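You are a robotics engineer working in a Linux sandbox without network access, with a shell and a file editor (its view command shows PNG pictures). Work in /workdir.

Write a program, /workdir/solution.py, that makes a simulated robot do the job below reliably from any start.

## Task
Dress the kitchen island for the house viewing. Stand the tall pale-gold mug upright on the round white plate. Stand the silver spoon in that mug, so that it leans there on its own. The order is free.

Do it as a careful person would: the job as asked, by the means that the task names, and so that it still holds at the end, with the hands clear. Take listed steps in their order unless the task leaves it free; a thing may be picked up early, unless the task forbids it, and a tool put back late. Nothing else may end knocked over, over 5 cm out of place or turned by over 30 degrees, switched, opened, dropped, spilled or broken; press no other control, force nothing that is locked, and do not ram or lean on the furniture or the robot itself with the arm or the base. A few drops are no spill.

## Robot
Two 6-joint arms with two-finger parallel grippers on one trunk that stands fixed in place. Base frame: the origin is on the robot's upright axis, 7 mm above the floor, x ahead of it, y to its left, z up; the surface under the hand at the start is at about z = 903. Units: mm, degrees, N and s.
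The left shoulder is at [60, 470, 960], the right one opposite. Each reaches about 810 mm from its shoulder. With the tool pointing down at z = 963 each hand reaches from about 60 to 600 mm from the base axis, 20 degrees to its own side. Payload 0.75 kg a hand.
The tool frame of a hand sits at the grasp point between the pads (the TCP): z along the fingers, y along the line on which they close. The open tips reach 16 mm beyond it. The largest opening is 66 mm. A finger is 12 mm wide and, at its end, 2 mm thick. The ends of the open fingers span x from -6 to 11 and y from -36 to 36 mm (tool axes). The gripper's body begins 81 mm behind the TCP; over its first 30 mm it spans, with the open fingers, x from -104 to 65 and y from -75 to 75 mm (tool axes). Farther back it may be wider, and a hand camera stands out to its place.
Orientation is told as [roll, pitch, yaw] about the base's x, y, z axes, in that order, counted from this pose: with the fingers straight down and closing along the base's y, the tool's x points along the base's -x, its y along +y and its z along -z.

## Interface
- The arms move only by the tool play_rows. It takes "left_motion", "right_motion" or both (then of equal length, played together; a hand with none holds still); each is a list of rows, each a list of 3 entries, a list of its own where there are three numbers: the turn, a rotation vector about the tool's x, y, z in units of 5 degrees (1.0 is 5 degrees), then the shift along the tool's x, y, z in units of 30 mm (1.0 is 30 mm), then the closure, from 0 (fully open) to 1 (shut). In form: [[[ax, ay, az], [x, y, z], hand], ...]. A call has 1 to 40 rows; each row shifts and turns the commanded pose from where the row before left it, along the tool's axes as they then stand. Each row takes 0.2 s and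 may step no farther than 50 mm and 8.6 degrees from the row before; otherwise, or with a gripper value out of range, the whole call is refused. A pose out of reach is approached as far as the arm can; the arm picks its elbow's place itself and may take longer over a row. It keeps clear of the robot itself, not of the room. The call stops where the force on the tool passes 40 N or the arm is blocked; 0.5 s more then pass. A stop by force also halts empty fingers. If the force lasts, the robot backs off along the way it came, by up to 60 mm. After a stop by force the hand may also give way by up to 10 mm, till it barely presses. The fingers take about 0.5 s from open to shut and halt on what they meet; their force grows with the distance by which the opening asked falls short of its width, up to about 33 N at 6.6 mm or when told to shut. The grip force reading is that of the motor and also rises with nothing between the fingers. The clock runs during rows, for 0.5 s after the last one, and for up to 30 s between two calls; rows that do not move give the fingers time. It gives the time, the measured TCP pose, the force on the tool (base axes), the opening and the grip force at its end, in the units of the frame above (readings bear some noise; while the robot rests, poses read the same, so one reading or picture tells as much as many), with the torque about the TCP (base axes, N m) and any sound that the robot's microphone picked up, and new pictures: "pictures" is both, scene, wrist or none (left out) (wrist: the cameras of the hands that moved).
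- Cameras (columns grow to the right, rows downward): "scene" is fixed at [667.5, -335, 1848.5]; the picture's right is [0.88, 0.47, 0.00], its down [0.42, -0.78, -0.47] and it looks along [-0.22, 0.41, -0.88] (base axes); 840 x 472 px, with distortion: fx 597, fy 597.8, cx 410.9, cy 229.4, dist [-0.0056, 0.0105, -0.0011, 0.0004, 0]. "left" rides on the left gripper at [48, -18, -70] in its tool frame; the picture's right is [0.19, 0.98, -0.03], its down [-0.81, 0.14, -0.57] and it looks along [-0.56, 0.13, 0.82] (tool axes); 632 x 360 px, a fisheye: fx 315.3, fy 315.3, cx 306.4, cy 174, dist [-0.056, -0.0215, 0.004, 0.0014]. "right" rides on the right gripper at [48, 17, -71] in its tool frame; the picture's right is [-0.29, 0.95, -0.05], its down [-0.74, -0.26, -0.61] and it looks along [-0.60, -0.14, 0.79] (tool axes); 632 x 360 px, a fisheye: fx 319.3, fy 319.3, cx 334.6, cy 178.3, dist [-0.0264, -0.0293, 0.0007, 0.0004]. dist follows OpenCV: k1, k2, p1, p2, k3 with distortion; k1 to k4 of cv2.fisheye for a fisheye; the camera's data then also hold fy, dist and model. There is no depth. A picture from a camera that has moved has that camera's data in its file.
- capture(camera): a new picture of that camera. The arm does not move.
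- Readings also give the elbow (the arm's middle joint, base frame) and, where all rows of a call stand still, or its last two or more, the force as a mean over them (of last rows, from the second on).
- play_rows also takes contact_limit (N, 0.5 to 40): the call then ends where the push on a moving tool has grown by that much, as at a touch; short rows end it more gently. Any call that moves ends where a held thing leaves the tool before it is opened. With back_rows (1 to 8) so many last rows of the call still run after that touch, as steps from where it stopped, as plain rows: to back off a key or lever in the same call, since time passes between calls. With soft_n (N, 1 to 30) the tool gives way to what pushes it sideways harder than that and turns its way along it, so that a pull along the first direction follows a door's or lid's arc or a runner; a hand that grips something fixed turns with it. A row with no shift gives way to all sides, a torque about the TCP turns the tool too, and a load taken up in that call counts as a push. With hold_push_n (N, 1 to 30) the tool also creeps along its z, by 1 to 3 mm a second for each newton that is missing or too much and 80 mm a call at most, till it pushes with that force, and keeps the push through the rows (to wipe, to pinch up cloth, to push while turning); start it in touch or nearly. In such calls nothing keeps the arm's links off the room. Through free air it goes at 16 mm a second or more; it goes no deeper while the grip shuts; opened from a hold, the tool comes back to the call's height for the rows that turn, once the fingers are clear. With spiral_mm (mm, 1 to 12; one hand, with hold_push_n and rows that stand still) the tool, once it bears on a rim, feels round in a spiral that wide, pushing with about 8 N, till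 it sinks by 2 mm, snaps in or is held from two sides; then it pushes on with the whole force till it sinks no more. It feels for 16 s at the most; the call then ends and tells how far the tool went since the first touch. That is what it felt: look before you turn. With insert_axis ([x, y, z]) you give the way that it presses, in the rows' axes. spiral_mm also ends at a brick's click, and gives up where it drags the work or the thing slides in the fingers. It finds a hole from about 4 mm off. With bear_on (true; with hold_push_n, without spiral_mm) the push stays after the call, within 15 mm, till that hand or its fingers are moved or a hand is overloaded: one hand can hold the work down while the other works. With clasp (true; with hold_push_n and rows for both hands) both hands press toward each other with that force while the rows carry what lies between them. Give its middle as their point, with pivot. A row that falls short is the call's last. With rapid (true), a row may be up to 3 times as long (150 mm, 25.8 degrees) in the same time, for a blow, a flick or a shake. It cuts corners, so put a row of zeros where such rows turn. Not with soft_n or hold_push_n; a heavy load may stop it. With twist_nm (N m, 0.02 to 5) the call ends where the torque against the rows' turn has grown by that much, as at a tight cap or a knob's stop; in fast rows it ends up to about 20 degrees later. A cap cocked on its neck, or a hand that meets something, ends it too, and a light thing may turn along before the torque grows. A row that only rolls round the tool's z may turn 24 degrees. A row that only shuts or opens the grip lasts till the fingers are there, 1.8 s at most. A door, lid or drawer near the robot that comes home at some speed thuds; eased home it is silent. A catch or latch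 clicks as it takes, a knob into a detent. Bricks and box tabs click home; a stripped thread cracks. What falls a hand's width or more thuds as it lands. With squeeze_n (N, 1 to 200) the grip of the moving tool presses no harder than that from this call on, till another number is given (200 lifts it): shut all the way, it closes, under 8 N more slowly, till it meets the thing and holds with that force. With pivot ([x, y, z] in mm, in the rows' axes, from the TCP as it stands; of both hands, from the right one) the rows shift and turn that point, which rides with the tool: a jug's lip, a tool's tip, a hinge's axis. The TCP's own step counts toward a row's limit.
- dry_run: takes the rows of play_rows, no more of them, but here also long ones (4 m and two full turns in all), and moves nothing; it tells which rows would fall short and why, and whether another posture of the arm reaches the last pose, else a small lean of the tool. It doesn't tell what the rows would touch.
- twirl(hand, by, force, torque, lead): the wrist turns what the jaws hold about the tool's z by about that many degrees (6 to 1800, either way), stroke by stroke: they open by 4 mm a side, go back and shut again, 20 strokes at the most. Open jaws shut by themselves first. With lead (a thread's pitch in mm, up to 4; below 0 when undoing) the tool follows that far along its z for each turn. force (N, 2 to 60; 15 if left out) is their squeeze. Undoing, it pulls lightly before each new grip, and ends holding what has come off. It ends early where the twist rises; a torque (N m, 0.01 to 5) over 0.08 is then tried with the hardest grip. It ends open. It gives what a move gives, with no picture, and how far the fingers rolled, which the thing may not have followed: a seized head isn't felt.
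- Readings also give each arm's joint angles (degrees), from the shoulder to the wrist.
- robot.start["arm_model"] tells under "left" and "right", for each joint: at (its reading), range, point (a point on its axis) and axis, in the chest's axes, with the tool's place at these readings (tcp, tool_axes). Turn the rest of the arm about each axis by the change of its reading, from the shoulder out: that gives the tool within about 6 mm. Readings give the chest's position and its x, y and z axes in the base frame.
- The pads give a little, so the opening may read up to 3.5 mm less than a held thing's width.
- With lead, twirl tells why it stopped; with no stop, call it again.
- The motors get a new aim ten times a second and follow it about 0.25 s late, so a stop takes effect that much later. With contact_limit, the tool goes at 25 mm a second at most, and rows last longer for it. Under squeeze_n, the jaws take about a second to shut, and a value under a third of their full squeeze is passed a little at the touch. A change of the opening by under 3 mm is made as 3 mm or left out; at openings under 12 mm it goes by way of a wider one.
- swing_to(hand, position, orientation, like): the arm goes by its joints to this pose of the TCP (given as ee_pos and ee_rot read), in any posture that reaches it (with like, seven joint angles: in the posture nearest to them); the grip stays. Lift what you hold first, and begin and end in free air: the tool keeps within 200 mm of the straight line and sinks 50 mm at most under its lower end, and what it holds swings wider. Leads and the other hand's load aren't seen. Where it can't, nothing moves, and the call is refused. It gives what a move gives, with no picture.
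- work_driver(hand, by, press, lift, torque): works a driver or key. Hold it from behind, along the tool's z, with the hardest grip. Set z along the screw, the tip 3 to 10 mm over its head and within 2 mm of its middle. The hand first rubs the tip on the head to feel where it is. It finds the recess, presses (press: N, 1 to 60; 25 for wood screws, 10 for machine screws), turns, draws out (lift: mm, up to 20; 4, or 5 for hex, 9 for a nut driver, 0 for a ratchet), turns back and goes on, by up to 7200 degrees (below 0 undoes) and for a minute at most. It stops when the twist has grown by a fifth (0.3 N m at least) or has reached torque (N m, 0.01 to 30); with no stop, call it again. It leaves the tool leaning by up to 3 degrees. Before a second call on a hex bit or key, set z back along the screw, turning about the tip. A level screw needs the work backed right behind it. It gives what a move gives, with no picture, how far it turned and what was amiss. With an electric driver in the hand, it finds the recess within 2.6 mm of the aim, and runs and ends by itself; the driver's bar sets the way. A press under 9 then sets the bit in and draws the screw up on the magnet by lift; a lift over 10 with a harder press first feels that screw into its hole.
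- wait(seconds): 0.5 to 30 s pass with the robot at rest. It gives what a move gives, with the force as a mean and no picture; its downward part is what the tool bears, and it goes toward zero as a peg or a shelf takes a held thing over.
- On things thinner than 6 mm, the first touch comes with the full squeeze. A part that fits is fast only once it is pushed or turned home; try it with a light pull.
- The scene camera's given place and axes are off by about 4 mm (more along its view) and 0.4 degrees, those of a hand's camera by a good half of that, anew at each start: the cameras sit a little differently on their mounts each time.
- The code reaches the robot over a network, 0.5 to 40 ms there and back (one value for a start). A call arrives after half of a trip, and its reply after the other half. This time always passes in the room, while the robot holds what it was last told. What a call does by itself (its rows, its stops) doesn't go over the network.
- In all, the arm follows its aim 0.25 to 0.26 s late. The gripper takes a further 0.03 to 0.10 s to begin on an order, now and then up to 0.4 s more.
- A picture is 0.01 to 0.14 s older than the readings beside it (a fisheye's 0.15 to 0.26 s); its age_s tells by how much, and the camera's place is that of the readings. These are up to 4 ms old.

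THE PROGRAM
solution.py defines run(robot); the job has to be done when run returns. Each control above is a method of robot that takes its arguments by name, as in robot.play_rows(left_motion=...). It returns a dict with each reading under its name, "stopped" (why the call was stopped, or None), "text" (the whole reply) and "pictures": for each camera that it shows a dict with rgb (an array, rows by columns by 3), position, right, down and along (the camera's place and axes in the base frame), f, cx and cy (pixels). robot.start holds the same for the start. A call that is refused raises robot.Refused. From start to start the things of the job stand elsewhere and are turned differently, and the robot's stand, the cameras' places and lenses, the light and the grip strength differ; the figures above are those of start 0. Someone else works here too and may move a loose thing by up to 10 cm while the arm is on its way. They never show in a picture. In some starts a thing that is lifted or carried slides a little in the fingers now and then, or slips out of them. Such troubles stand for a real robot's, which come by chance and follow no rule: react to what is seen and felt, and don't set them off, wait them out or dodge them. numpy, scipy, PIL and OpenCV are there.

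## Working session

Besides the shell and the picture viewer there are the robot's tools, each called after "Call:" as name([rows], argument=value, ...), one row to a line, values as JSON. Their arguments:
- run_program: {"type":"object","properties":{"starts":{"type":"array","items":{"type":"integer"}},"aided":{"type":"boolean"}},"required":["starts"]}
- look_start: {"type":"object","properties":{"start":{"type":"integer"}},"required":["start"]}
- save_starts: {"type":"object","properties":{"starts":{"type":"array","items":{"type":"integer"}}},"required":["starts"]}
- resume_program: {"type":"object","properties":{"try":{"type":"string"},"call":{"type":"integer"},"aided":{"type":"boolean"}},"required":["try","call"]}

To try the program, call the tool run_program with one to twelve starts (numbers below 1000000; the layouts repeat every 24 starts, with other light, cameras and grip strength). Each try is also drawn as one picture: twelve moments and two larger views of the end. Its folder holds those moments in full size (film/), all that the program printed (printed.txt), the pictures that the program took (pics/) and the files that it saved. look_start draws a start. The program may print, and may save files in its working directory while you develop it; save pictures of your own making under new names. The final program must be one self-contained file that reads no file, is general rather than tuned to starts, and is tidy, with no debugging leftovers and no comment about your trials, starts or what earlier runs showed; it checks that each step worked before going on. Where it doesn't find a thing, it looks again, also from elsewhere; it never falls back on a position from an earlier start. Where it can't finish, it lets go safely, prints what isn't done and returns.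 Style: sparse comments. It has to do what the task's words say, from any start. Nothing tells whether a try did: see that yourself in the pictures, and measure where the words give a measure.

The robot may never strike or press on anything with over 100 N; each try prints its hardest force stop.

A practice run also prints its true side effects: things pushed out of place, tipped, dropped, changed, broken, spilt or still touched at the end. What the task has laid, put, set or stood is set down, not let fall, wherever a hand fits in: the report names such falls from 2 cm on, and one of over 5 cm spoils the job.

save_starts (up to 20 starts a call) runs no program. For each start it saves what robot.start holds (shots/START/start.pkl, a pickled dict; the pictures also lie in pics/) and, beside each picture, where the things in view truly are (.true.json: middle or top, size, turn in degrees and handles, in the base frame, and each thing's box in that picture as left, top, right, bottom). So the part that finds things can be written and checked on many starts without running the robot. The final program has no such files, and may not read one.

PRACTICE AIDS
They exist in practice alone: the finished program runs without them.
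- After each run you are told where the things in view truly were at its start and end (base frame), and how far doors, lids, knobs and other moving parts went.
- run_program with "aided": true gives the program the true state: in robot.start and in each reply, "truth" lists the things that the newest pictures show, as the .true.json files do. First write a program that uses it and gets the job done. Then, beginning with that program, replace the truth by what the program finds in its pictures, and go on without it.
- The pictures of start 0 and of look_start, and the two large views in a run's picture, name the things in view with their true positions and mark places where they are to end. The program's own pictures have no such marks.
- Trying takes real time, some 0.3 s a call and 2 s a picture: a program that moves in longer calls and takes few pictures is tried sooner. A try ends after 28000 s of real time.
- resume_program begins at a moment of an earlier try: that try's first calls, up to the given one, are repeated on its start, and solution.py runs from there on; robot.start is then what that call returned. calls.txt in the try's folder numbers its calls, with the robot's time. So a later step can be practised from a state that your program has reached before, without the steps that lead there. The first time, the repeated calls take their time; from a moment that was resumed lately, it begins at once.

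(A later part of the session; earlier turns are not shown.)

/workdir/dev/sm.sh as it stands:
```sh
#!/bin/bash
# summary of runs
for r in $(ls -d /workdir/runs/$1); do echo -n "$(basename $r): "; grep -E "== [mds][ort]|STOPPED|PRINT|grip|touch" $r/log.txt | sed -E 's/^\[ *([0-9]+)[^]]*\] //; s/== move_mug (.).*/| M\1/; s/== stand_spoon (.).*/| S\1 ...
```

```bash
cd /workdir && cat dev/b_vision.py
```

```text
# ------------------------------------------------- shapes, at nominal size

RING = heading(np.arange(0, 360, 10.0))
MUG_HEIGHT, MUG_RIM, MUG_FOOT, MUG_FLOOR = 153.0, 43.7, 29.6, 7.0
MUG_HANDLE = np.array([(39.2, 48.9), (45, 50.8), (52.5, 55), (62.3, 63.9), (70.2, 76.6), (74.3, 92.1),
                       (72.9, 105.8), (66.1, 118.1), (55.3, 124.5), (46.7, 122.5)])
HANDLE_SECTION, HANDLE_YAWS = np.array([4.4, 7.5, 4.4]), np.arange(0, 360, 4.0)
MUG_HULL = np.vstack([RING * MUG_FOOT, RING * MUG_RIM + MUG_HEIGHT * UP, [[79, 0, 92]]])
PLATE_RADIUS, PLATE_HEIGHT, PLATE_FLOOR = 100.0, 19.0, 6.5
# Along the spoon from the middle of its bowl: station, half width, height when lying.
SPOON_SIDE = np.array([(-160, 6.2, 2.5), (-132, 5.9, 3.6), (-104, 4.8, 7.3), (-76, 3.4, 11), (-48, 2.2, 13.6),
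                       (-32, 4.5, 14.3), (-24, 13.6, 15.1), (-13, 18.9, 16.2), (0, 20.5, 17.3),
                       (13, 18, 18.4), (24, 12.6, 19.5), (30.5, 7, 20.3), (33.5, 0, 20.6)])
SPOON_END = np.array([-165.0, 0, 2])
BOWL_MIDDLE, BOWL_RADII = np.array([1.0, 0, 17]), np.array([32.0, 20.5, 15])

# Places in the vector of estimates. A thing has x, y and the five below; a hand, a shift and a turn.
TABLE, MUG, PLATE, SPOON = 0, 1, 8, 15
YAW, SIZE, LIFT, DIP, ROLL = range(2, 7)
ERROR = {"left": slice(22, 28), "right": slice(28, 34)}
FINGERS, OPENING = 34, 41
UNSEEN = -2000
NAMES = {MUG: "mug", PLATE: "plate", SPOON: "spoon"}
GRIP = {MUG: np.array([74.3, 0, 94.5]), PLATE: np.zeros(3), SPOON: np.array([-101.0, 0, 7.7]), FINGERS: np.zeros(3)}
SURE = {MUG: 0.5, PLATE: 0.55, SPOON: 0.36, FINGERS: 0.42}
FOUND = {MUG: 0.57, PLATE: 0.65, SPOON: 0.47}


def corrected(x, hand, p, R):
    """Where a hand is believed to be when its pose reads so."""
    error = x[ERROR[hand]]
    return p + error[:3], rot(error[3:]) @ R


def frame_of(x, thing):
    """Origin, axes and scale of a thing; it dips and rolls about the point where it is gripped."""
    level, scale = rot_z(x[thing + YAW]), x[thing + SIZE] / 100
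    R = level @ rot([x[thing + ROLL], 0, 0]) @ rot_y(x[thing + DIP])
    origin = np.array([x[thing], x[thing + 1], x[TABLE] + x[thing + LIFT]])
    return origin + scale * (level - R) @ GRIP[thing], R, scale


def to_world(x, thing, local):
    origin, R, scale = frame_of(x, thing)
    return origin + scale * np.asarray(local, float) @ R.T


def to_local(x, thing, points):
    origin, R, scale = frame_of(x, thing)
    return (points - origin) @ R / scale


def grip_frame(x, thing):
    return to_world(x, thing, GRIP[thing]), frame_of(x, thing)[1]


def place_of(x, thing):
    return x[thing:thing + 2].copy()


def off_plate(x, place):
    return np.linalg.norm(place - place_of(x, PLATE))


def mug_tilt(x):
    return np.degrees(np.arccos(min(frame_of(x, MUG)[1][2, 2], 1)))


def fallen(x):
    return mug_tilt(x) > 45


def mug_radius(z):
    return MUG_FOOT + (MUG_RIM - MUG_FOOT) * z / MUG_HEIGHT


def behind_mug(points, eye):
    """Which points (mug's frame) its wall hides from the eye."""
    rays = points[:, None] + unit(eye - points)[:, None] * np.arange(0, 400, 6.0)[:, None]
    z = rays[..., 2]
    inside = np.hypot(rays[..., 0], rays[..., 1]) < mug_radius(z) + 2
    return ((inside[:, 1:] != inside[:, :-1]) & (z[:, 1:] > 0) & (z[:, :-1] < MUG_HEIGHT)).any(1)


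def arc(radius, z, angles):
    return heading(angles) * radius + z * UP, heading(angles + 90)


def joined(parts):
    return [np.vstack(column) for column in zip(*parts)]


def strokes(lines):
    return joined((line, unit(np.gradient(line, axis=0))) for line in lines)


def body_outline(eye):
    facing = bearing(eye)
    half = np.degrees(np.arccos(np.clip(mug_radius(eye[2]) / np.hypot(*eye[:2]), -1, 1)))
    if eye[2] > MUG_HEIGHT:
        parts = [arc(MUG_RIM, MUG_HEIGHT - 1, facing + np.linspace(half + 5, 355 - half, 26)),
                 arc(MUG_RIM - 4, MUG_HEIGHT, facing + np.linspace(-70, 70, 14))]
    else:
        parts = [arc(MUG_RIM - 0.5, MUG_HEIGHT, facing + np.linspace(-half, half, 20) * 0.85)]
    if eye[2] < 0:
        parts.append(arc(MUG_FOOT - 1, 1, facing + np.linspace(half + 5, 355 - half, 12)))
    if half > 15:
        parts.append(arc(MUG_FOOT - 1, 1, facing + np.linspace(-half, half, 12) * 0.8))
        z = np.linspace(8, MUG_HEIGHT - 8, 16 if half > 45 else 6)[:, None]
        for out in heading(facing + np.array([-half, half])):
            line = out * mug_radius(z) + z * UP
            parts.append(strokes([line]))
    return joined(parts)


def handle_outline(eye):
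    knots = np.arange(len(MUG_HANDLE))
    r, z = (np.interp(np.arange(0, knots[-1] + 0.1, 0.5), knots, c) for c in MUG_HANDLE.T)
    spine = np.c_[r, 0 * r, z]
    along = unit(np.gradient(spine, axis=0))
    rise = HANDLE_SECTION * unit(HANDLE_SECTION * np.cross(along, eye - spine))
    points, along = np.vstack([spine + rise, spine - rise]), np.vstack([along, along])
    shown = ~behind_mug(points, eye) & (points[:, 0] > mug_radius(points[:, 2]) + 3)
    return points[shown], along[shown]


def spoon_outline(eye):
    knots = np.arange(len(SPOON_SIDE))
    stem, bowl = (np.array([np.interp(np.linspace(*span), knots, c) for c in SPOON_SIDE.T]).T
                  for span in ((0, 4, 18), (5, knots[-1] - 0.3, 13)))
    sight = unit((eye - BOWL_MIDDLE) / BOWL_RADII)
    across = unit(np.cross(sight, UP))
    belly = heading(np.linspace(25, 155, 10))[:, :2] @ [across, np.cross(sight, across)]
    lines = [stem, stem * [1, -1, 1], np.vstack([bowl, bowl[::-1] * [1, -1, 1]]),
             BOWL_MIDDLE + BOWL_RADII * belly, SPOON_END + np.linspace([0, -3, 0], [0, 3, 0], 5)]
    return strokes(lines)


def fingers_outline(eye, opening):
    corners, parts = [], []
    for edges in on_both_fingers(FINGER_EDGES, opening):
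        tips, roots = edges[:, 0], edges[:, 0] + 1.35 * (edges[:, -1] - edges[:, 0])
        a, _, _, b = np.argsort(unit(roots - eye) @ np.cross(eye - roots.mean(0), (roots - tips).mean(0)))
        corners.append(np.array([roots[a], tips[a], tips[b], roots[b]]))
    for own, other in (corners, corners[::-1]):
        points, along = strokes([np.linspace(*own[i:i + 2], count)[1:-1] for i, count in enumerate((18, 6, 18))])
        shown = ((points - eye) @ unit(np.cross(other[:-1] - eye, other[1:] - eye)).T).min(1) < 0.5
        parts.append((points[shown], along[shown]))
    return joined(parts)


def outline(x, thing, eye, handle=True):
    """Points and tangents, in the thing's frame, of the edges that show from the eye."""
    if thing == FINGERS:
        return fingers_outline(to_local(x, FINGERS, eye), x[OPENING])
    eye_at_mug = to_local(x, MUG, eye)
    if thing == MUG:
        return joined([body_outline(eye_at_mug)] + ([handle_outline(eye_at_mug)] if handle else []))
    if thing == PLATE:
        points, along = arc(PLATE_RADIUS, PLATE_HEIGHT, np.arange(0, 360, 6.0))
    else:
        points, along = spoon_outline(to_local(x, SPOON, eye))
    shown = ~behind_mug(to_local(x, MUG, to_world(x, thing, points)), eye_at_mug)
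    return points[shown], along[shown]


# ---------------------------------------------------------------- pictures

def sample(image, uv):
    uv = np.asarray(uv, np.float32)
    flat = uv.reshape(-1, uv.shape[-2], 2)
    out = cv2.remap(image, flat[..., 0], flat[..., 1], cv2.INTER_LINEAR)
    return out.reshape(uv.shape[:-1] + image.shape[2:])


def edge_tensor(lab):
    """Per pixel: the colour gradient's power, and its direction as a doubled angle."""
    gx, gy = (cv2.Sobel(lab, cv2.CV_32F, *d, scale=1 / 8) for d in ((1, 0), (0, 1)))
    return np.dstack([(gx * gx + gy * gy).sum(2), (gx * gx - gy * gy).sum(2), 2 * (gx * gy).sum(2)])


def doubled(normal):
    nx, ny = normal[..., 0], normal[..., 1]
    return np.stack([nx * nx - ny * ny, 2 * nx * ny], -1)


def level_grid(z):
    return np.stack(np.meshgrid(np.arange(200, 1000, 2.0), np.arange(-850, 1000, 2.0), [z]), -1)[:, :, 0]


class View:
    """One picture with its camera, its edges, and the parts of it that the robot leaves free."""

    def __init__(self, name, picture, arms, x):
        self.name, self.lens, self.arms = name, picture, arms
        self.position = np.array(picture["position"], float)
        self.axes = np.array([picture[k] for k in ("right", "down", "along")], float)
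        self.pivot = arms[name][0] if name in arms else None
        lab = cv2.cvtColor(np.float32(picture["rgb"]) / 255, cv2.COLOR_RGB2Lab)
        self.lab = cv2.GaussianBlur(lab * np.float32([1, 1.4, 1.4]), (0, 0), 0.8)
        self.free = np.zeros(lab.shape[:2], np.float32)
        self.free[3:-3, 3:-3] = 1
        if name in arms:
            v, u = np.indices(lab.shape[:2])
            self.free[np.hypot(u - picture["cx"], v - picture["cy"]) > 0.92 * picture["f"]] = 0
        for hand, (p, R, opening) in arms.items():
            hulls = arm_hulls(hand, *corrected(x, hand, p, R), opening)
            for hull in hulls[:2 * len(FINGER_HULLS)] if hand == name else hulls:
                self.cover(self.free, x, hull)
        self.free = cv2.erode(self.free, np.ones((7, 7)))
        self.tensor = edge_tensor(self.lab)
        self.grain = float(np.clip(4 * np.median(self.tensor[..., 0]), 0.35, 3.0))
        field = self.tensor[..., 1:] * (self.free / (self.tensor[..., 0] + self.grain))[..., None]
        self.field = cv2.GaussianBlur(field, (0, 0), 1.2 if self.pivot is None else 2.0)

    def cover(self, mask, x, hull):
        eye, axes = self.camera(x)
        hull = hull[unit(hull - eye) @ axes[2] > (0.5 if self.pivot is None else 0.05)]
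        if len(hull) > 2:
            cv2.fillConvexPoly(mask, cv2.convexHull(np.int32(self.project(x, hull).round())), 0)

    def masking(self, x, hands):
        return View(self.name, self.lens, {hand: self.arms[hand] for hand in hands}, x)

    def without_rims(self, x):
        view = copy.copy(self)
        view.free = self.free.copy()
        for thing, radius, z in ((MUG, MUG_RIM - 2, MUG_HEIGHT), (PLATE, PLATE_RADIUS, PLATE_HEIGHT)):
            uv = self.project(x, to_world(x, thing, RING * radius + z * UP))
            width = 4 + 2.5 * np.ptp(uv, axis=0).max() / radius
            cv2.polylines(view.free, [np.int32(uv.round())], True, 0, int(min(width, 12)))
        view.field = self.field * view.free[..., None]
        return view

    def camera(self, x):
        if self.pivot is None:
            return self.position, self.axes
        error = x[ERROR[self.name]]
        E = rot(error[3:])
        return self.pivot + error[:3] + E @ (self.position - self.pivot), self.axes @ E.T

    def project(self, x, points):
        eye, axes = self.camera(x)
        a, b, depth = np.moveaxis((points - eye) @ axes.T, -1, 0)
        k = self.lens["dist"]
        if self.lens["model"] == "fisheye":
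            r = np.hypot(a, b) + 1e-9
            t = np.arctan2(r, depth)
            s = np.minimum(t, 1.2) ** 2
            gain = t * (1 + s * (k[0] + s * (k[1] + s * (k[2] + s * k[3])))) / r
            u, v = a * gain, b * gain
        else:
            a, b = a / np.maximum(depth, 1), b / np.maximum(depth, 1)
            s = np.minimum(a * a + b * b, 1.0)
            gain = 1 + s * (k[0] + s * (k[1] + s * k[4]))
            u = a * gain + 2 * k[2] * a * b + k[3] * (s + 2 * a * a)
            v = b * gain + 2 * k[3] * a * b + k[2] * (s + 2 * b * b)
        return np.stack([self.lens["f"] * u + self.lens["cx"], self.lens["fy"] * v + self.lens["cy"]], -1)

    def trace(self, x, thing, handle=True):
        """A thing's outline: its own points, their pixels and the normals there."""
        local, along = outline(x, thing, self.camera(x)[0], handle)
        uv = self.project(x, to_world(x, thing, local))
        tangent = unit(self.project(x, to_world(x, thing, local + along)) - uv)
        return local, uv, tangent[:, ::-1] * [-1, 1]

    def hides(self, x, thing):
        """Whether the robot covers most of the place where a thing is believed to be."""
        uv = self.trace(x, thing)[1]
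        return len(uv) < 15 or sample(self.free, uv).mean() < 0.45

    def nearest_edges(self, uv, normal, reach, darker_outside=False):
        """Along each normal: the offset of the likeliest edge, and how well it fits (0 to 1)."""
        steps = np.arange(-2.5 * reach - 1, 2.5 * reach + 1.1, 0.25)
        where = uv[:, None] + steps[:, None] * normal[:, None]
        tensor = sample(self.tensor, where)
        across = (tensor[..., 1:] * doubled(normal)[:, None]).sum(2)
        power = cv2.GaussianBlur(tensor[..., 0] + across, (7, 1), 1.5)
        crest = (power >= np.roll(power, 1, 1)) & (power > np.roll(power, -1, 1))
        crest[:, [0, -1]] = False
        if darker_outside:
            crest &= np.gradient(sample(self.lab, where)[..., 0], axis=1) < 0
        fit = np.maximum(across, 0) / (tensor[..., 0] + self.grain) * crest * sample(self.free, where)
        fit *= np.exp(-0.5 * (steps / reach) ** 2)
        peak = (fit * np.maximum(power, 0) ** 0.15).argmax(1)
        return steps[peak], fit[np.arange(len(uv)), peak]

    def clutter(self, x):
        """Share of the lying spoon's surroundings that is not plain."""
        stations = np.linspace(-190, 50, 25)
        around = np.vstack([np.c_[stations, 0 * stations + side, 0 * stations] for side in (-45, -32, 32, 45)])
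        uv = self.project(x, to_world(x, SPOON, around))
        colours = sample(self.lab, uv)
        odd = np.linalg.norm(colours - np.median(colours, 0), axis=1) > 14
        return np.mean((odd | (sample(self.tensor, uv)[:, 0] > 6 * self.grain)) * sample(self.free, uv))

    def yellow_bars(self, x):
        """Middle and direction of the yellow patches that are about as large as a mug on its side."""
        grid = level_grid(x[TABLE] + MUG_RIM)
        uv = self.project(x, grid)
        centre, radius = (place_of(x, MUG), 450) if x[MUG] > UNSEEN + 1 else (place_of(x, PLATE), 800)
        near = (np.linalg.norm(grid[..., :2] - centre, axis=2) < radius) & (sample(self.free, uv) > 0.5)
        if not near.any():
            return
        yellow = sample(self.lab, uv)[..., 2]
        for excess in (7, 14):
            patches = np.uint8(near & (yellow > np.percentile(yellow[near], 40) + excess))
            _, labels, stats, _ = cv2.connectedComponentsWithStats(cv2.erode(patches, np.ones((9, 9))))
            for label in np.flatnonzero((stats[:, 4] > 600) & (stats[:, 4] < 6000)):
                points = grid[labels == label][:, :2]
                yield points.mean(0), bearing(np.linalg.eigh(np.cov(points.T))[1][:, 1])

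    def candidates(self, x, thing, count=4):
        """Likely places of a thing, from the picture laid flat at the height of its rim."""
        grid = level_grid(x[TABLE] + {MUG: MUG_HEIGHT * x[MUG + SIZE] / 100, PLATE: PLATE_HEIGHT, SPOON: 12}[thing])
        uv, free = self.project(x, grid), self.free
        if thing == SPOON:
            free = self.without_rims(x).free
            self.cover(free, x, to_world(x, MUG, np.vstack([RING * 38, RING * 50 + MUG_HEIGHT * UP])))
        tensor = edge_tensor(sample(self.lab, uv))
        tensor *= (sample(free, uv) / (tensor[..., 0] + 2 * self.grain))[..., None]
        offsets = np.dstack(np.meshgrid(*[np.arange(-126, 127, 2.0)] * 2))
        r = np.linalg.norm(offsets, axis=2)
        if thing == SPOON:
            bowl, around = r < 20, (r > 42) & (r < 62)
            score = cv2.filter2D(tensor[..., 0], -1, bowl / bowl.sum() - around / around.sum())
        else:
            score = 0
            for radius in np.arange(34, 50, 3) if thing == MUG else np.arange(84, 122, 3):
                ring = np.exp(-0.5 * ((r - radius) / 1.5) ** 2)
                kernel = doubled(unit(offsets)) * (ring / ring.sum())[..., None]
                score = np.maximum(score, sum(cv2.filter2D(tensor[..., i + 1], -1, kernel[..., i])
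                                              for i in (0, 1)))
        places = []
        for _ in range(count):
            row, column = np.unravel_index(score.argmax(), score.shape)
            places.append(grid[row, column, :2])
            cv2.circle(score, (int(column), int(row)), 15, -1, -1)
        return places


def mount_offset(picture, p, R, opening):
    """How far a hand's camera sits from its stated place (tool axes), from its view of the fingers."""
    view, lines = View("fingers", picture, {}, None), []
    for edges in on_both_fingers(FINGER_EDGES, opening):
        uv = view.project(None, p + edges @ R.T)
        du, dv = (uv[:, -1] - uv[:, 0]).mean(0)
        lines.extend(edges[np.argsort(uv[:, -1] @ [-dv, du])[[0, -1]]])
    offset = np.zeros(3)
    for span in (7, 1.5):
        offsets = offset + box(*[(-span, span)] * 3, 15)
        uv = view.project(None, p + (np.array(lines) - offsets[:, None, None]) @ R.T)
        score = -(sample(view.field, uv) * doubled(unit(np.gradient(uv, axis=2)))).sum(3).mean((1, 2))
        offset = offsets[score.argmax()]
    return offset if score.max() > 0.5 else np.zeros(3)


class Belief:
    """Estimates of the things and of the hands' pose errors, with their covariance."""

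    HAND_SPREAD = np.array([9, 9, 9, 3.2, 3.2, 3.2])

    def __init__(self, x=None, cov=None):
        if x is None:
            x = np.r_[908, np.tile([UNSEEN, 0, 0, 96, 0, 0, 0], 3), np.zeros(20)]
            spreads = np.r_[8, np.tile([1, 1, 1, 6, 0.1, 0.1, 0.1], 3), np.tile(self.HAND_SPREAD, 2), [0.1] * 8]
            x[[SPOON + SIZE, FINGERS + SIZE]], cov = (93.3, 100), np.diag(spreads ** 2)
            cov[MUG + SIZE, SPOON + SIZE] = cov[SPOON + SIZE, MUG + SIZE] = 34
        self.x, self.cov, self.score, self.evidence = x.astype(float), cov.copy(), 0.0, 0.0

    def copy(self):
        return Belief(self.x, self.cov)

    def reset(self, index, values, spreads):
        index = np.arange(index, index + len(values))
        self.x[index] = values
        self.cov[index, :] = self.cov[:, index] = 0
        self.cov[index, index] = np.square(spreads)
        return self

    def loosen(self, index, spreads):
        index = np.arange(index, index + len(spreads))
        self.cov[index, index] += np.square(spreads)
        return self

    def spread(self, index):
        return np.sqrt(self.cov[index, index])

    def forget(self, hand):
        self.reset(ERROR[hand].start, np.zeros(6), self.HAND_SPREAD)

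    def drift(self, hand, distance):
        """The farther a hand has moved, the less is known about its error."""
        keep = np.ones(len(self.x))
        keep[ERROR[hand]] = np.exp(-distance / 2500)
        self.cov *= np.outer(keep, keep)
        self.loosen(ERROR[hand].start, self.HAND_SPREAD * np.sqrt(1 - keep[ERROR[hand]] ** 2))

    def put(self, thing, frame, shift, turn, tilt):
        """A copy with the thing's grip frame there, and that much doubt about it."""
        yaw, roll, dip = Rotation.from_matrix(frame[1]).as_euler("ZXY", degrees=True)
        x, y, z = frame[0] - rot_z(yaw) @ GRIP[thing] * self.x[thing + SIZE] / 100
        result = self.copy().reset(thing, [x, y, yaw], [shift, shift, turn])
        return result.reset(thing + LIFT, [z - self.x[TABLE], dip, roll], [shift, tilt, tilt])

    def jacobian(self, view, thing, local, x):
        active = [TABLE] + [i for i in range(thing, thing + 7) if self.spread(i) > 0.11]
        active += range(len(x))[ERROR[view.name]] if view.name in ERROR else []
        uv = view.project(x, to_world(x, thing, local))
        J = np.zeros(uv.shape + x.shape)
        for i in active:
            y = x.copy()
            y[i] += 0.05
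            J[..., i] = (view.project(y, to_world(y, thing, local)) - uv) / 0.05
        return J

    def refined(self, view, thing, x, handle=True):
        """The belief after snapping the outline, from x on, to the picture's edges."""
        prior, result = np.linalg.inv(self.cov), self.copy()
        blur = 1.0 if view.pivot is None else 1.5
        for reach in blur * np.array([4, 3, 2.5, 2, 1.5, 1.5, 1.2]):
            local, uv, normal = view.trace(x, thing, handle)
            if len(uv) < 15:
                return self.copy()
            offset, fit = view.nearest_edges(uv, normal, reach, thing in (PLATE, FINGERS))
            J = np.einsum("nk,nki->ni", normal, self.jacobian(view, thing, local, x))
            weighted = J.T * fit / (1.8 * blur) ** 2
            result.cov = np.linalg.inv(prior + weighted @ J)
            x = x + result.cov @ (weighted @ offset - prior @ (x - self.x))
        surprise = (x - self.x) @ prior @ (x - self.x)
        shown = max(sample(view.free, uv).sum(), 0.45 * len(uv), 25)
        result.x, result.score = x, fit.sum() / shown - 0.004 * surprise
        result.evidence = (result.score - 0.35) * shown
        return result

    def matched(self, view, thing, handle=True, shapes=40):
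        """The best belief from a search of the picture as wide as the present doubt."""
        local, uv, _ = view.trace(self.x, thing, handle)
        if len(uv) < 15 or sample(view.free, uv).sum() < 8:
            return self.copy()
        middle = np.average(local, 0, sample(view.free, uv) + 1e-3)[None]
        if self.spread(thing + YAW) > 30:
            middle[0, :2] = 0
        J = self.jacobian(view, thing, middle, self.x)[0]
        doubt = J @ self.cov @ J.T + np.eye(2)
        gain = self.cov @ J.T @ np.linalg.inv(doubt)
        pitch = 2.0 if view.pivot is None else 3.0
        spans = np.minimum(np.ceil(3.3 * np.sqrt(np.diag(doubt)) / pitch), 35)
        shifts = pitch * np.stack(np.meshgrid(*[np.arange(-n, n + 1) for n in spans]), -1).reshape(-1, 2)
        penalty = 0.006 * ((shifts @ np.linalg.inv(doubt)) * shifts).sum(1)
        draws = np.random.default_rng(0).standard_normal((shapes, len(self.x)))
        draws = draws @ np.linalg.cholesky(self.cov - gain @ J @ self.cov + 1e-6 * np.eye(len(self.x))).T
        draws[0] = 0
        if self.spread(thing + YAW) > 30:
            draws[:, thing + YAW] = np.linspace(-180, 180, shapes, endpoint=False)
        found = []
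        for x in self.x + draws:
            _, uv, normal = view.trace(x, thing, handle)
            if len(uv) >= 15:
                field = sample(view.field, np.float32(uv) + np.float32(shifts[:, None]))
                score = field.reshape(len(shifts), -1) @ np.float32(doubled(normal).ravel()) / len(uv) - penalty
                found.append((score.max(), x + gain @ shifts[score.argmax()]))
        found.sort(key=lambda item: -item[0])
        return best_of(self.refined(view, thing, x, handle) for _, x in found[:6])

    def sighted(self, views, thing):
        """Total score and belief from matching the pictures one after the other, in the better order."""
        results = []
        for order in permutations(views):
            total, belief = 0.0, self
            for view in order:
                match = belief.matched(view, thing)
                if match.score > SURE[thing]:
                    total, belief = total + match.score - 0.3, match
            results.append((total, belief))
        return best(results)

    def discovered(self, view, thing):
        """The best belief from a search of the whole picture, wherever the thing was before."""
        tries = []
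        for place in view.candidates(self.x, thing):
            guess = self.copy().reset(thing, [*place, 0], [7, 7, 1 if thing == PLATE else 200])
            guess.reset(thing + LIFT, [0, 0, 0], [0.5, 1, 4] if thing == SPOON else [0.1] * 3)
            if thing != PLATE and off_plate(self.x, place) < PLATE_RADIUS + 20:
                tilt = 1 if off_plate(self.x, place) < 25 else 4
                guess.loosen(thing + LIFT, [tilt] * 3).x[thing + LIFT] = PLATE_FLOOR
            tries.append(guess.matched(view, thing, False, 180 if thing == SPOON else 10))
            if thing == SPOON:
                tries[-1].score -= 0.5 * view.clutter(tries[-1].x)
            if self.x[thing] > UNSEEN + 1:
                tries[-1].score -= max(np.linalg.norm(place - place_of(self.x, thing)) - 300, 0) / 1500
        return best_of(tries).with_handle(view) if thing == MUG else best_of(tries)

    def with_mug_fallen(self, view):
        """The best belief in which the mug lies on its side, with the handle on the island."""
        tries, scale = [self.copy()], self.x[MUG + SIZE] / 100
        for place, direction in view.yellow_bars(self.x):
            middle = np.append(place, self.x[TABLE] + scale * mug_radius(MUG_HEIGHT / 2))
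            for turn, roll in product((0, 180), (63, -63)):
                R = rot_z(direction + turn) @ rot_y(84.7) @ rot_z(roll)
                frame = middle + scale * R @ (GRIP[MUG] - MUG_HEIGHT / 2 * UP), R
                tries.append(self.put(MUG, frame, 3, 12, 3).loosen(MUG, [15, 15]).matched(view, MUG))
        return max(tries, key=lambda belief: belief.evidence)

    def with_spoon_in_mug(self, view):
        """The best belief in which the spoon leans on the mug's rim."""
        rim = to_world(self.x, MUG, MUG_HEIGHT * UP)
        radius = (MUG_RIM - 7) * self.x[MUG + SIZE] / 100
        view, tries = view.without_rims(self.x), []
        for yaw, twist in product(range(0, 360, 10), range(0, 360, 60)):
            R = rot_z(yaw) @ rot_y(70) @ rot([twist, 0, 0]) @ rot_y(6)
            guess = self.put(SPOON, (rim - radius * heading(yaw) + R @ [21, 0, 3.5], R), 3, 0.1, 4)
            tries.append(guess.refined(view, SPOON, guess.x))
        return best_of(tries)

    def handle_votes(self, view):
        """For each of HANDLE_YAWS, how much the picture speaks for the mug's handle being there."""
        votes = []
        for yaw in HANDLE_YAWS:
            x = self.x.copy()
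            x[MUG + YAW] = yaw
            body = len(view.trace(x, MUG, False)[0])
            _, uv, normal = view.trace(x, MUG)
            fit = view.nearest_edges(uv, normal, 1.5 if view.pivot is None else 2.5)[1]
            votes.append((fit - 0.35 * sample(view.free, uv))[body:].sum())
        return np.array(votes)

    def with_handle(self, view, other_votes=0):
        """Turn the mug's handle to where the pictures show it, else to where it would be hidden."""
        own = self.handle_votes(view)
        votes = own + other_votes
        odds = np.exp(1.5 * (votes - votes.max()))
        yaw = bearing(odds @ heading(HANDLE_YAWS))
        spread = np.sqrt(np.average(wrap(HANDLE_YAWS - yaw) ** 2, weights=odds))
        result = self.copy().reset(MUG + YAW, [yaw], [spread + 5])
        if own[votes.argmax()] > 4:
            result = result.refined(view, MUG, result.x)
        result.score = self.score
        return result


def best_of(beliefs):
    return max(beliefs, key=lambda belief: belief.score)
```

Call:
run_program(starts=[103,111,108,104,109,98], aided=true)

```text
start 103: the program ran to its end; ended at 626 s after 177 calls; force stops 3, the hardest at 40 N; side effects: none; picture: runs/048_start103/film.png
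truly, at the start (base frame, mm): latte mug middle [490.0, 200.0, 986.0], turned 93.0 degrees; side plate top [660.0, 70.0, 914.0], turned 95.0 degrees; spoon middle [513.0, -187.0, 916.0], turned 93.0 degrees; side plate middle [660.0, 70.0, 918.0], turned 95.0 degrees
truly, at the end (base frame, mm): latte mug middle [618.0, 119.0, 993.0], turned 133.0 degrees; side plate top [666.0, 75.0, 914.0], turned 99.0 degrees; spoon middle [643.0, 108.0, 1015.0], turned -165.0 degrees; gold mug top [631.0, 106.0, 921.0], turned 133.0 degrees
truly, parts that move: middle island unit drawer slides from 0 (shut) to 475 (open) mm: 0 at the start, 0 to 0 on the way, 0 at the end
184 Setback: the spoon is not where it was
550 Setback: the things cannot be brought together
571 Setback: the things cannot be brought together
592 Setback: the things cannot be brought together
612 Setback: the things cannot be brought together
626 Not done: the mug does not stand on the plate
t 625.8 calls 177 views 46

start 111: the program ran to its end; ended at 328 s after 94 calls; force stops 0; side effects: none; picture: runs/048_start111/film.png
truly, at the start (base frame, mm): latte mug middle [580.0, 179.0, 991.0], turned 86.0 degrees; side plate top [618.0, 3.0, 925.0], turned 176.0 degrees; spoon middle [552.0, -207.0, 927.0], turned 86.0 degrees; side plate middle [618.0, 3.0, 929.0], turned 176.0 degrees; middle island unit drawer middle [574.0, -13.0, 796.0], slid to 0.0 (shut 0.0, open 475.0)
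truly, at the end (base frame, mm): latte mug middle [617.0, 25.0, 997.0], turned 80.0 degrees; side plate top [618.0, 3.0, 925.0], turned 176.0 degrees; spoon middle [635.0, 18.0, 1021.0], turned -159.0 degrees; gold mug top [614.0, 9.0, 932.0], turned 80.0 degrees
truly, parts that move: middle island unit drawer slides from 0 (shut) to 475 (open) mm: 0 at the start, 0 to 0 on the way, 0 at the end; near island unit drawer slides from 0 (shut) to 475 (open) mm: 0 at the start, 0 to 0 on the way, 0 at the end
328 Done.
t 328.4 calls 94 views 21

start 108: the program ran to its end; ended at 320 s after 99 calls; force stops 0; side effects: none; picture: runs/048_start108/film.png
truly, at the start (base frame, mm): latte mug middle [515.0, 172.0, 981.0], turned 88.0 degrees; side plate top [598.0, -5.0, 917.0], turned -2.0 degrees; spoon middle [503.0, -213.0, 919.0], turned 88.0 degrees; gold mug top [514.0, 157.0, 918.0], turned 88.0 degrees; side plate middle [598.0, -5.0, 921.0], turned -2.0 degrees
truly, at the end (base frame, mm): latte mug middle [598.0, 8.0, 987.0], turned 72.0 degrees; side plate top [598.0, -5.0, 917.0], turned -2.0 degrees; spoon middle [609.0, 1.0, 1009.0], turned -169.0 degrees; gold mug top [593.0, -8.0, 924.0], turned 72.0 degrees
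320 Done.
t 319.8 calls 99 views 27

start 104: the program ran to its end; ended at 519 s after 148 calls; force stops 0; side effects: none; picture: runs/048_start104/film.png
truly, at the start (base frame, mm): latte mug middle [486.0, 94.0, 980.0], turned 91.0 degrees; side plate top [681.0, -72.0, 916.0], turned -92.0 degrees; spoon middle [495.0, -292.0, 918.0], turned 91.0 degrees
truly, at the end (base frame, mm): latte mug middle [661.0, -67.0, 986.0], turned 144.0 degrees; side plate top [681.0, -72.0, 916.0], turned -92.0 degrees; spoon middle [693.0, -68.0, 1009.0], turned -172.0 degrees; gold mug top [674.0, -77.0, 923.0], turned 144.0 degrees
truly, parts that move: middle island unit drawer slides from 0 (shut) to 475 (open) mm: 0 at the start, 0 to 0 on the way, 0 at the end
48 Setback: the mug is not where it was
519 Done.
t 519.4 calls 148 views 33

start 109: the program ran to its end; ended at 234 s after 78 calls; force stops 0; side effects: none; picture: runs/048_start109/film.png
truly, at the start (base frame, mm): latte mug middle [482.0, 663.0, 990.0], turned 95.0 degrees; side plate top [690.0, 448.0, 919.0], turned -34.0 degrees; spoon middle [518.0, 277.0, 921.0], turned 95.0 degrees; side plate middle [690.0, 448.0, 923.0], turned -34.0 degrees
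truly, at the end (base frame, mm): latte mug middle [691.0, 462.0, 996.0], turned 72.0 degrees; side plate top [690.0, 448.0, 919.0], turned -34.0 degrees; spoon middle [702.0, 432.0, 1020.0], turned 149.0 degrees; gold mug top [686.0, 445.0, 926.0], turned 72.0 degrees
truly, parts that move: far island unit drawer slides from 0 (shut) to 475 (open) mm: 0 at the start, 0 to 0 on the way, 0 at the end
234 Done.
t 233.7 calls 78 views 17

start 98: the program ran to its end; ended at 368 s after 119 calls; force stops 0; side effects: none; picture: runs/048_start98/film.png
truly, at the start (base frame, mm): latte mug middle [550.0, -1.0, 980.0], turned 90.0 degrees; side plate top [709.0, -213.0, 914.0], turned 72.0 degrees; spoon middle [552.0, -387.0, 916.0], turned 90.0 degrees
truly, at the end (base frame, mm): latte mug middle [707.0, -200.0, 987.0], turned 100.0 degrees; side plate top [709.0, -213.0, 914.0], turned 72.0 degrees; spoon middle [729.0, -220.0, 1010.0], turned 176.0 degrees; gold mug top [710.0, -217.0, 921.0], turned 100.0 degrees
truly, parts that move: middle island unit drawer slides from 0 (shut) to 475 (open) mm: 0 at the start, 0 to 0 on the way, 0 at the end; near island unit drawer slides from 0 (shut) to 475 (open) mm: 0 at the start, 0 to 0 on the way, 0 at the end; far island unit drawer slides from 0 (shut) to 475 (open) mm: 0 at the start, 0 to 0 on the way, 0 at the end
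368 Done.
t 367.6 calls 119 views 26
```

```bash
cd /workdir && dev/sm.sh '048*'; cat dev/ev.sh; cat dev/z_debug.py; cat dev/helpers.py | head -80
```

```text
048_start103: | Ml t0 w11.0 h0 t0 | Sr t0 <the spoon moved> | Sr h1 w2.4 t0 | Ml t0 w10.6 3xSTOP40 h9 t0 4x<the things cannot be brought together> <Not done: the mug does not stand on the plate> 
048_start104: | Ml t0 <the mug moved> | Ml t0 w9.2 h3 t0 | Mr t0 w9.2 h-2 t0 | Sr h5 w8.5 t0 <Done.> 
048_start108: | Ml t0 w9.2 h-2 t0 | Sr h9 w8.0 t1 <Done.> 
048_start109: | Ml t0 w10.0 h4 t0 | Sl h0 w9.2 t0 <Done.> 
048_start111: | Ml t0 w9.4 h-0 t0 | Sr h4 w8.5 t0 <Done.> 
048_start98: | Ml t0 w9.6 h0 t0 | Mr t0 w9.6 h0 t0 | Sr h1 w8.6 t0 <Done.> 
#!/bin/bash
# run from to [pattern]
awk -v a=$2 -v b=$3 '{t=substr($0,2,6)+0} t>=a&&t<=b' /workdir/runs/$1/log.txt | grep -E "${4:-follow|STOP|grip|held|==|PRINT|touch}" | sed -E 's/STOPPED.*row ([0-9]*) \([a-z ]*\): the (.{12}).*/STOP \2/; s/ +/ /g; s/\[ /[/g; s/\. / /g; s/([0-9])\.[0-9]([] ])/\1\2/g; s/ \]/]/g; s/ point.*//; s/ plate\[.*//; s/follow (.)[a-z]* [0-9]+/\1/' | sed -E "${X:-s/ spoon\[.*//}" | uniq -c -f2 | sed -E 's/^ *1 //; s/^ *([0-9]+) /\1x/'

import pickle, time, traceback
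LOG=[]; VIEWS=[]; S={'truth':{}, 'job':None}
def note(*a):
    LOG.append(f"[{S['job'].reply['time_s'] if S['job'] else 0:6.1f} #{S.get('n',0)}] "+' '.join(str(b) for b in a))
class Spy:
    def __init__(s,r): s.r=r; s.start=r.start; s.Refused=r.Refused
    def __getattr__(s,k):
        def f(**kw):
            rep=getattr(s.r,k)(**kw); S['n']=S.get('n',0)+1
            if rep.get('truth') is not None: S['truth']=rep['truth']
            if rep.get('stopped'): note('STOPPED',rep['stopped'])
            for l in rep.get('text','').split('\n'):
                if any(w in l for w in ('sound','thud','heard','reach','clear')): note('TEXT',l[:200])
            return rep
        return f
def tr(th):
    T=S['truth']; T=T['things'] if isinstance(T,dict) and T else T
    c=[t for t in T if t['name']=={MUG:'latte mug',PLATE:'side plate',SPOON:'spoon'}[th] and 'centre' in t]
    return f"{NAMES[th]}{np.int_(c[0]['centre'])} y{c[0]['yaw']:.0f} t{c[0]['tilt']} z{c[0]['foot_top_z'][0]:.0f}" if c else ''
def hook(cls,name,before=None,after=None):
    if not hasattr(cls,name): return
    f=getattr(cls,name)
    def g(self,*a,**k):
        if before: before(self,*a,**k)
        r=f(self,*a,**k)
        if after: after(self,r,*a,**k)
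        return r
    setattr(cls,name,g)
def a_view(j,v,cam):
    S['job']=j
    VIEWS.append(dict(v=v,name=cam,pic=v.lens,arms={h:(*a.reading,a.width) for h,a in j.arms.items()},x=j.x.copy(),cov=j.belief.cov.copy(),truth=S['truth'],fits=[],by=traceback.extract_stack()[-3].name,im=draw(v,j.x,())))
    v.k=len(VIEWS)-1; S['v']=v; note('view',v.k,cam,VIEWS[-1]['by'],tr(MUG),tr(SPOON),tr(PLATE))
hook(Belief,'refined',after=lambda b,r,v,*a,**k: setattr(r,'v',v))
hook(Belief,'with_handle',after=lambda b,r,v,*a,**k: setattr(r,'v',v))
def a_accept(j,ok,b,th,*a,**k):
    v=getattr(b,'v',S['v']); t=true_thing(S['truth'],th) if len(S['truth']) else None
    VIEWS[v.k]['fits'].append((th,b.x.copy(),b.score,ok)); draw(v,b.x,(th,),im=VIEWS[v.k]['im'],col=(0,200,0) if ok else (0,0,255))
    if b.x[th]>-1000: note('   fit',NAMES[th],round(b.score,2),'OK' if ok else 'NO',b.x[th:th+7],'tab',round(b.x[0],1),'err',None if t is None else (b.x[th:th+4]-t[:4]),'hand',b.x[ERROR[v.name]] if v.name in ERROR else '')
def a_follow(arm,r,poses,*a,**k):
    note('follow',arm.hand,len(poses),poses[-1][0],'miss',arm.pose[0]-poses[-1][0],rotvec(arm.pose[1]@poses[-1][1].T),'F',np.array(arm.job.reply[arm.hand+'_wrist_force']),'w',arm.width,'q',np.int_(inverse(arm.hand,*arm.reading)),'L',np.round(arm.learnt[:,1:3].T.ravel(),2)*10//1,*((tr(MUG),tr(SPOON)) if arm.opening<45 else ()))
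hook(Job,'run',before=lambda j: S.update(job=j)); hook(Job,'view',after=a_view); hook(Job,'accept',after=a_accept); hook(Arm,'follow',after=a_follow)
hook(Arm,'grip',after=lambda arm,r,o,*a,**k: note('grip',arm.hand,o,arm.width,arm.job.reply[arm.hand+'_finger_force'],tr(MUG),tr(SPOON)))
hook(Arm,'touch_down',after=lambda arm,r,g,*a,**k: note('touch',r,round(arm.pose[0][2]-g[0][2],1)))
for n in ('survey','move_mug','stand_spoon','drag'):
    hook(Job,n,before=lambda j,*a,n=n,**k: note('==',n,*[getattr(b,'hand',b[MUG:MUG+5] if isinstance(b,np.ndarray) else b) for b in a]))
def a_sight(j,hold,arm,views,th,holds,doubts):
    T=S['truth']; T=T['things'] if isinstance(T,dict) and T else T; t=true_thing(T,th) if len(T) else None; sc=[]
    for w in VIEWS[-len(views):]:
        v=w['v'].masking(j.x,HANDS); draw(v,j.x,(th,),im=w['im'],col=(255,0,255)); sc.append(round(j.belief.copy().loosen(th,[1,1]).refined(v,th,j.x).score*100)); w['fits'].append((th,j.x.copy(),sc[-1]/100,True))
    c=[a['centre'] for a in T if a['name']=={MUG:'latte mug',SPOON:'spoon'}[th]]
    note('   held',NAMES[th],sc,j.x[th:th+7],'err',to_world(j.x,th,[-65,0,10] if th==SPOON else [19,0,77])-c[0] if c else None,'slip',hold[0]-holds[0][0],rotvec(hold[1]@holds[0][1].T))
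def a_hand(j,r,arm,views):
    sc=[]
    for w in VIEWS[-len(views):]:
        v=w['v'].masking(j.x,[j.other(arm).hand]); draw(v,j.x,(FINGERS,),im=w['im'],col=(0,255,255)); sc.append(round(j.belief.copy().loosen(FINGERS,[1,1]).refined(v,FINGERS,j.x).score*100))
    note('   held hand',sc,j.x[ERROR[arm.hand]],'off axis',np.hypot(*to_local(j.x,MUG,arm.pose[0]+arm.pose[1]@SPOON_PINCH)[:2]).round())
hook(Job,'sight_hand',after=a_hand)
hook(Job,'sight',after=a_sight)
hook(Job,'look_into_mug',after=lambda j,b,h,vo: (note('   leaning',round(b.score,2)),b.score>.2 and draw(S['v'],b.x,(SPOON,),im=VIEWS[-1]['im'],col=(255,0,255))))
hook(Job,'survey',after=lambda j,r: note('   state lies',j.spoon_lies,'in',j.spoon_in,'off',round(off_plate(j.x,j.x[1:3]),1)))
_print=print
def print(*a): note('PRINT',*a); _print(f"{S['job'].reply['time_s']:.0f}",' '.join(str(b) for b in a).split('; the commanded')[0])
_run=run
def run(robot):
    try: _run(Spy(robot))
    except Exception as e: _print("CRASH",repr(e),[(f.name,f.line[:70]) for f in traceback.extract_tb(e.__traceback__) if f.name!="g"][-3:])
    _print('t',S['job'].reply['time_s'],'calls',S['n'],'views',len(VIEWS))
    open('log.txt','w').write('\n'.join(LOG)+'\n')
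    for i,v in enumerate(VIEWS):
        im=v.pop('im'); v.pop('v'); cv2.putText(im,f"{i} {v['name']} {v['by']} "+' '.join(f'{f[2]:.2f}' for f in v['fits']),(5,im.shape[0]-8),0,.7,(0,255,255),2); cv2.imwrite(f'o{i:02d}.jpg',im)
    pickle.dump(VIEWS,open('views.pkl','wb'))
np.set_printoptions(precision=1,suppress=True,linewidth=200)
def arms_of(r): return {h:(np.array(r[h+'_ee_pos']),Rotation.from_euler('xyz',r[h+'_ee_rot'],degrees=True).as_matrix()@TOOL_DOWN,r[h+'_width']) for h in HANDS}
def draw(v,x,things,S=1,im=None,col=(0,0,255)):
    if im is None:
        im=v.lens['rgb'][:,:,::-1].copy()
        e=cv2.morphologyEx(v.free,cv2.MORPH_GRADIENT,np.ones((2,2)))>0; im[e]=(255,120,0)
        im=cv2.resize(im,None,fx=S,fy=S,interpolation=cv2.INTER_CUBIC)
    for t in things:
        for u in v.trace(x,t)[1]: cv2.circle(im,tuple(int(a) for a in np.clip((u+.5)*S,-9999,9999)),1,col,-1)
    return im
def true_thing(T,th):
    if isinstance(T,dict): T=T['things']
    c=[t for t in T if t['name']=={MUG:'latte mug',PLATE:'side plate',SPOON:'spoon'}[th]]
    if not c: return None
    m=c[0]
    if th==MUG: return np.r_[(np.array(m['centre'])-heading(m['yaw'])*(m['size'][0]-m['size'][1])/2)[:2],m['yaw'],m['size'][2]/1.54,m['foot_top_z'][0],m['tilt'],0]
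    if th==PLATE: return np.r_[m.get('top',m.get('centre'))[:2],0,m['size'][0]*(100.3/118 if 'top' in m else .496),0,0,0]
    return np.r_[(np.array(m['centre'])+heading(m['yaw'])*m['size'][0]*65/200)[:2],m['yaw'],m['size'][0]/2,m['foot_top_z'][0],m['tilt'],0]
def truth(T):
    a=[true_thing(T,t) for t in (MUG,PLATE,SPOON)]; z=a[0][4]
    for t in a: t[4:]=0
    return np.r_[z,np.concatenate(a)]
```

View /workdir/runs/048_start103/film.png

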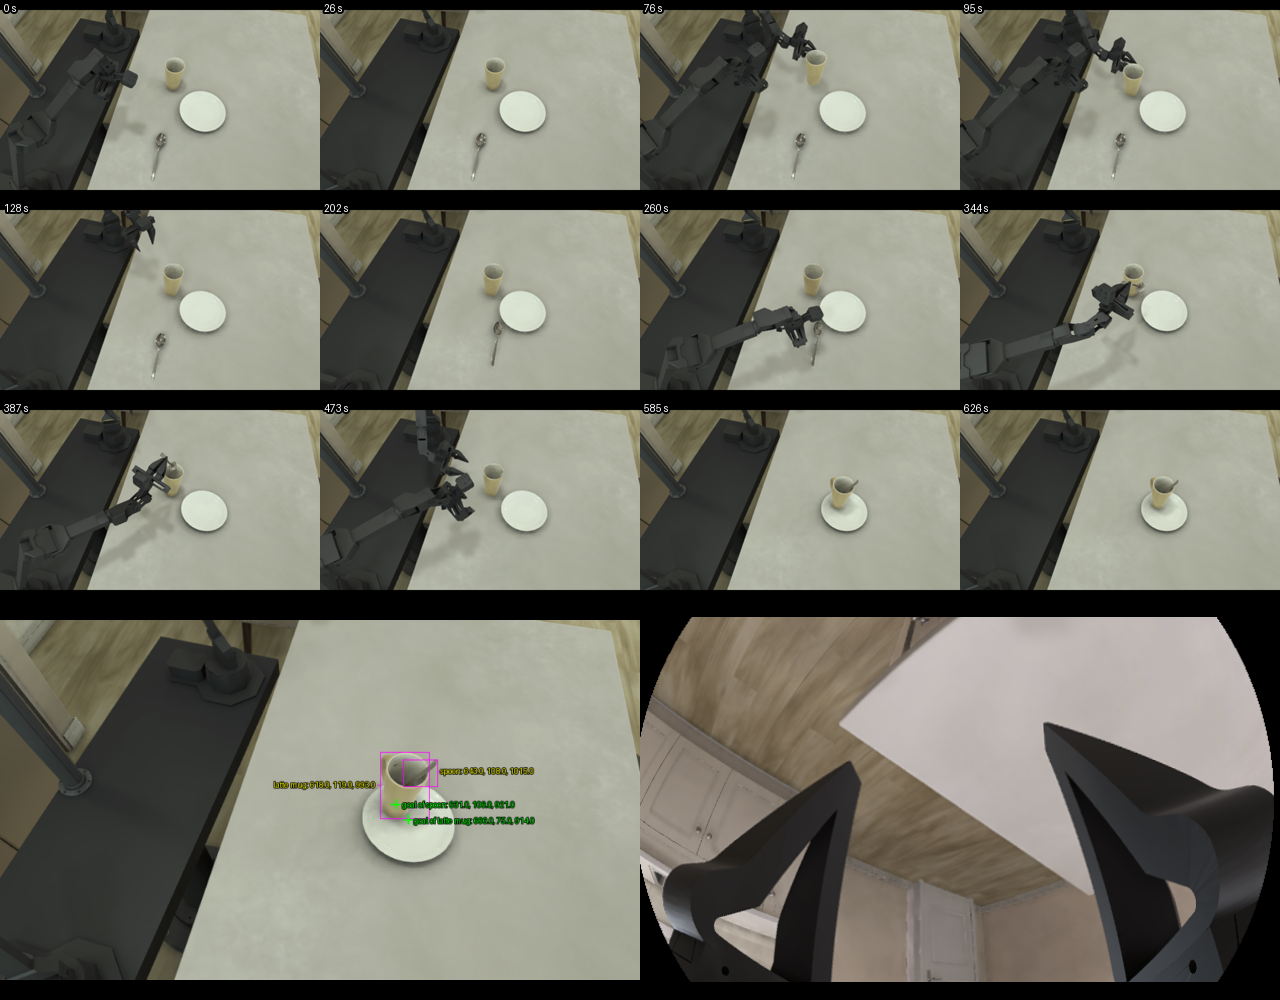

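```bash
cd /workdir && dev/ev.sh 048_start103 440 560; echo; dev/ev.sh 048_start103 20 130 '==|held|grip'
```

```text
[447 #121] r [270 -690 1150.] miss [4 -3 -8] [2 -0 1] F [7 -7 3] w 65 q [-50 -13 89 6 96 -24] L [4 9 0 -5.]
[455 #123] l [340 225 1113] miss [-0 0 -7] [1 0 0] F [-4 2 0] w 65 q [-43 -15 102 4 64 -8] L [7 9 4 -3.]
[455 #124] == move_mug left (array([-0 , 7.2, 6]), array([[-0 , 1 , 0],
[466 #125] l [338 187 1004] miss [2 7 -5] [0 0 1] F [0 0 5] w 65 q [-71 2 124 78 67 -121] L [10 10 7 -1.]
[473 #126] r [449 -57 1088] miss [-8 2 5] [-0 -0 0] F [-9 -12 -5] w 65 q [49 14 72 -5 52 8] L [-4 5 1 -3.]
[476 #128] l [393 202 1003] miss [0 1 2] [0 -0 0] F [-3 3 -6] w 65 q [-60 1 123 79 57 -121] L [10 10 6 -2.]
[478 #130] l [431 220 1004] miss [0 0 -2] [0 -0 0] F [-10 11 1] w 65 q [-53 2 121 82 51 -120] L [12 11 7 0.]
[480 #132] grip left 31 30 0 mug[491 164 986] y94 t0 z907
[482 #133] l [454 222 1004] miss [0 -0 1] [0 0 -0] F [-10 9 -1] w 30 q [-49 3 119 83 47 -118] L [10 10 7 -0.] mug[491 164 986] y94 t0 z907
[484 #135] l [476 224 1004] miss [-0 -0 -0] [-0 -0 0] F [-11 10 -0] w 30 q [-46 6 116 84 45 -118] L [10 10 7 1.] mug[491 164 986] y94 t0 z907
[486 #136] grip left 0 10 22 mug[491 165 986] y94 t0 z907
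[489 #137] l [476 224 1049] miss [0 -1 -8] [1 1 -0] F [0 1 -16] w 11 q [-46 2 111 75 46 -104] L [14 19 8 2.] mug[491 168 1017] y94 t5 z932
[491 #138] l [538 189 1046] miss [-2 0 -2] [0 0 0] F [-15 11 -7] w 11 q [-42 13 96 69 43 -94] L [14 19 10 6.] mug[548 135 1019] y93 t6 z933
[494 #139] l [601 165 1044] miss [-0 0 -0] [0 -0 -0] F [-19 13 -7] w 11 q [-38 23 80 64 38 -84] L [11 18 12 10.] mug[609 112 1018] y90 t5 z932
[498 #140] l [661 153 1043] miss [-0 -0 1] [-0 -0 0] F [-22 17 -8] w 11 q [-35 34 64 57 35 -75] L [12 18 10 6.] mug[668 97 1017] y89 t4 z933
[498 #142] held mug [90, 83] [666 75 87 104 35 -4 0] err [-0 0 -6] slip [-0 0 4] [-0 4 -1]
[498 #143] STOP force on the
[506 #144] l [662 152 1037] miss [2 -0 -2] [-1 0 0] F [16 -11 -16] w 11 q [-34 34 66 61 31 -83] L [13 22 10 5.] mug[671 93 1012] y89 t1 z932
[506 #145] STOP force on the
[509 #146] l [662 152 1033] miss [1 0 -1] [-0 0 0] F [26 -19 -10] w 11 q [-34 34 66 61 31 -82] L [13 22 10 5.] mug[670 95 1008] y89 t0 z929
[509 #147] STOP force on the
[511 #148] l [662 152 1029] miss [2 0 3] [-0 -0 0] F [14 -10 -1] w 11 q [-34 34 66 62 31 -84] L [13 22 10 5.] mug[671 95 1010] y89 t1 z930
[513 #149] l [662 152 1025] miss [1 0 5] [-0 -0 0] F [7 -6 -4] w 11 q [-34 34 67 63 31 -85] L [13 22 10 5.] mug[671 94 1008] y89 t1 z928
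[514 #150] l [662 152 1021] miss [1 1 6] [-0 -0 0] F [13 -10 -1] w 11 q [-34 34 67 64 30 -86] L [13 22 10 5.] mug[670 95 1005] y89 t1 z924
[516 #151] l [662 152 1017] miss [1 0 11] [-0 -0 0] F [10 -8 -0] w 11 q [-34 34 68 65 30 -87] L [13 22 10 5.] mug[670 94 1006] y89 t1 z925
[517 #152] l [662 152 1013] miss [1 1 11] [-0 -0 0] F [9 -7 -0] w 11 q [-34 34 68 66 30 -88] L [13 22 10 5.] mug[670 95 1003] y89 t1 z922
[517 #152] touch None 9.8
[519 #153] grip left 31 31 0 mug[672 96 993] y85 t0 z914
[524 #154] l [554 159 1023] miss [0 -1 22] [-3 -1 -0] F [15 -12 -1] w 31 q [-42 16 96 85 34 -116] L [2 -5 1 -2.] mug[618 119 993] y133 t0 z914
[524 #154] == survey
[532 #155] l [270 690 1150.] miss [1 0 -12] [-2 -3 -2] F [4 2 -5] w 66 q [52 -14 91 -9 94 27] L [1 -5 9 13.]
[539 #156] r [270 -690 1150.] miss [-2 -5 2] [0 -1 0] F [8 -8 8] w 65 q [-51 -14 88 5 96 -25] L [-3 8 -5 -6.]
[550 #159] l [477 172 1121] miss [-11 -10 15] [-1 -1 -2] F [-16 11 -13] w 66 q [-37 9 69 1 69 -4] L [-14 -13 10 15.]
[550 #160] PRINT Setback: the things cannot be brought together
[550 #160] == survey

[36 #9] == move_mug left (array([-0 , 7.2, 6]), array([[-0 , 1 , 0],
[65 #18] grip left 31 31 0 mug[490 200 986] y93 t0 z907
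[71 #22] grip left 0 11 22 mug[490 200 986] y93 t0 z907
[78 #27] held mug [96, 85] [489 146 94 104 38 1 -0] err [-2 -0 -2] slip [-0 1 -0] [0 -1 -0]
[94 #36] grip left 31 30 0 mug[491 164 986] y94 t0 z907
[99 #37] == survey
```

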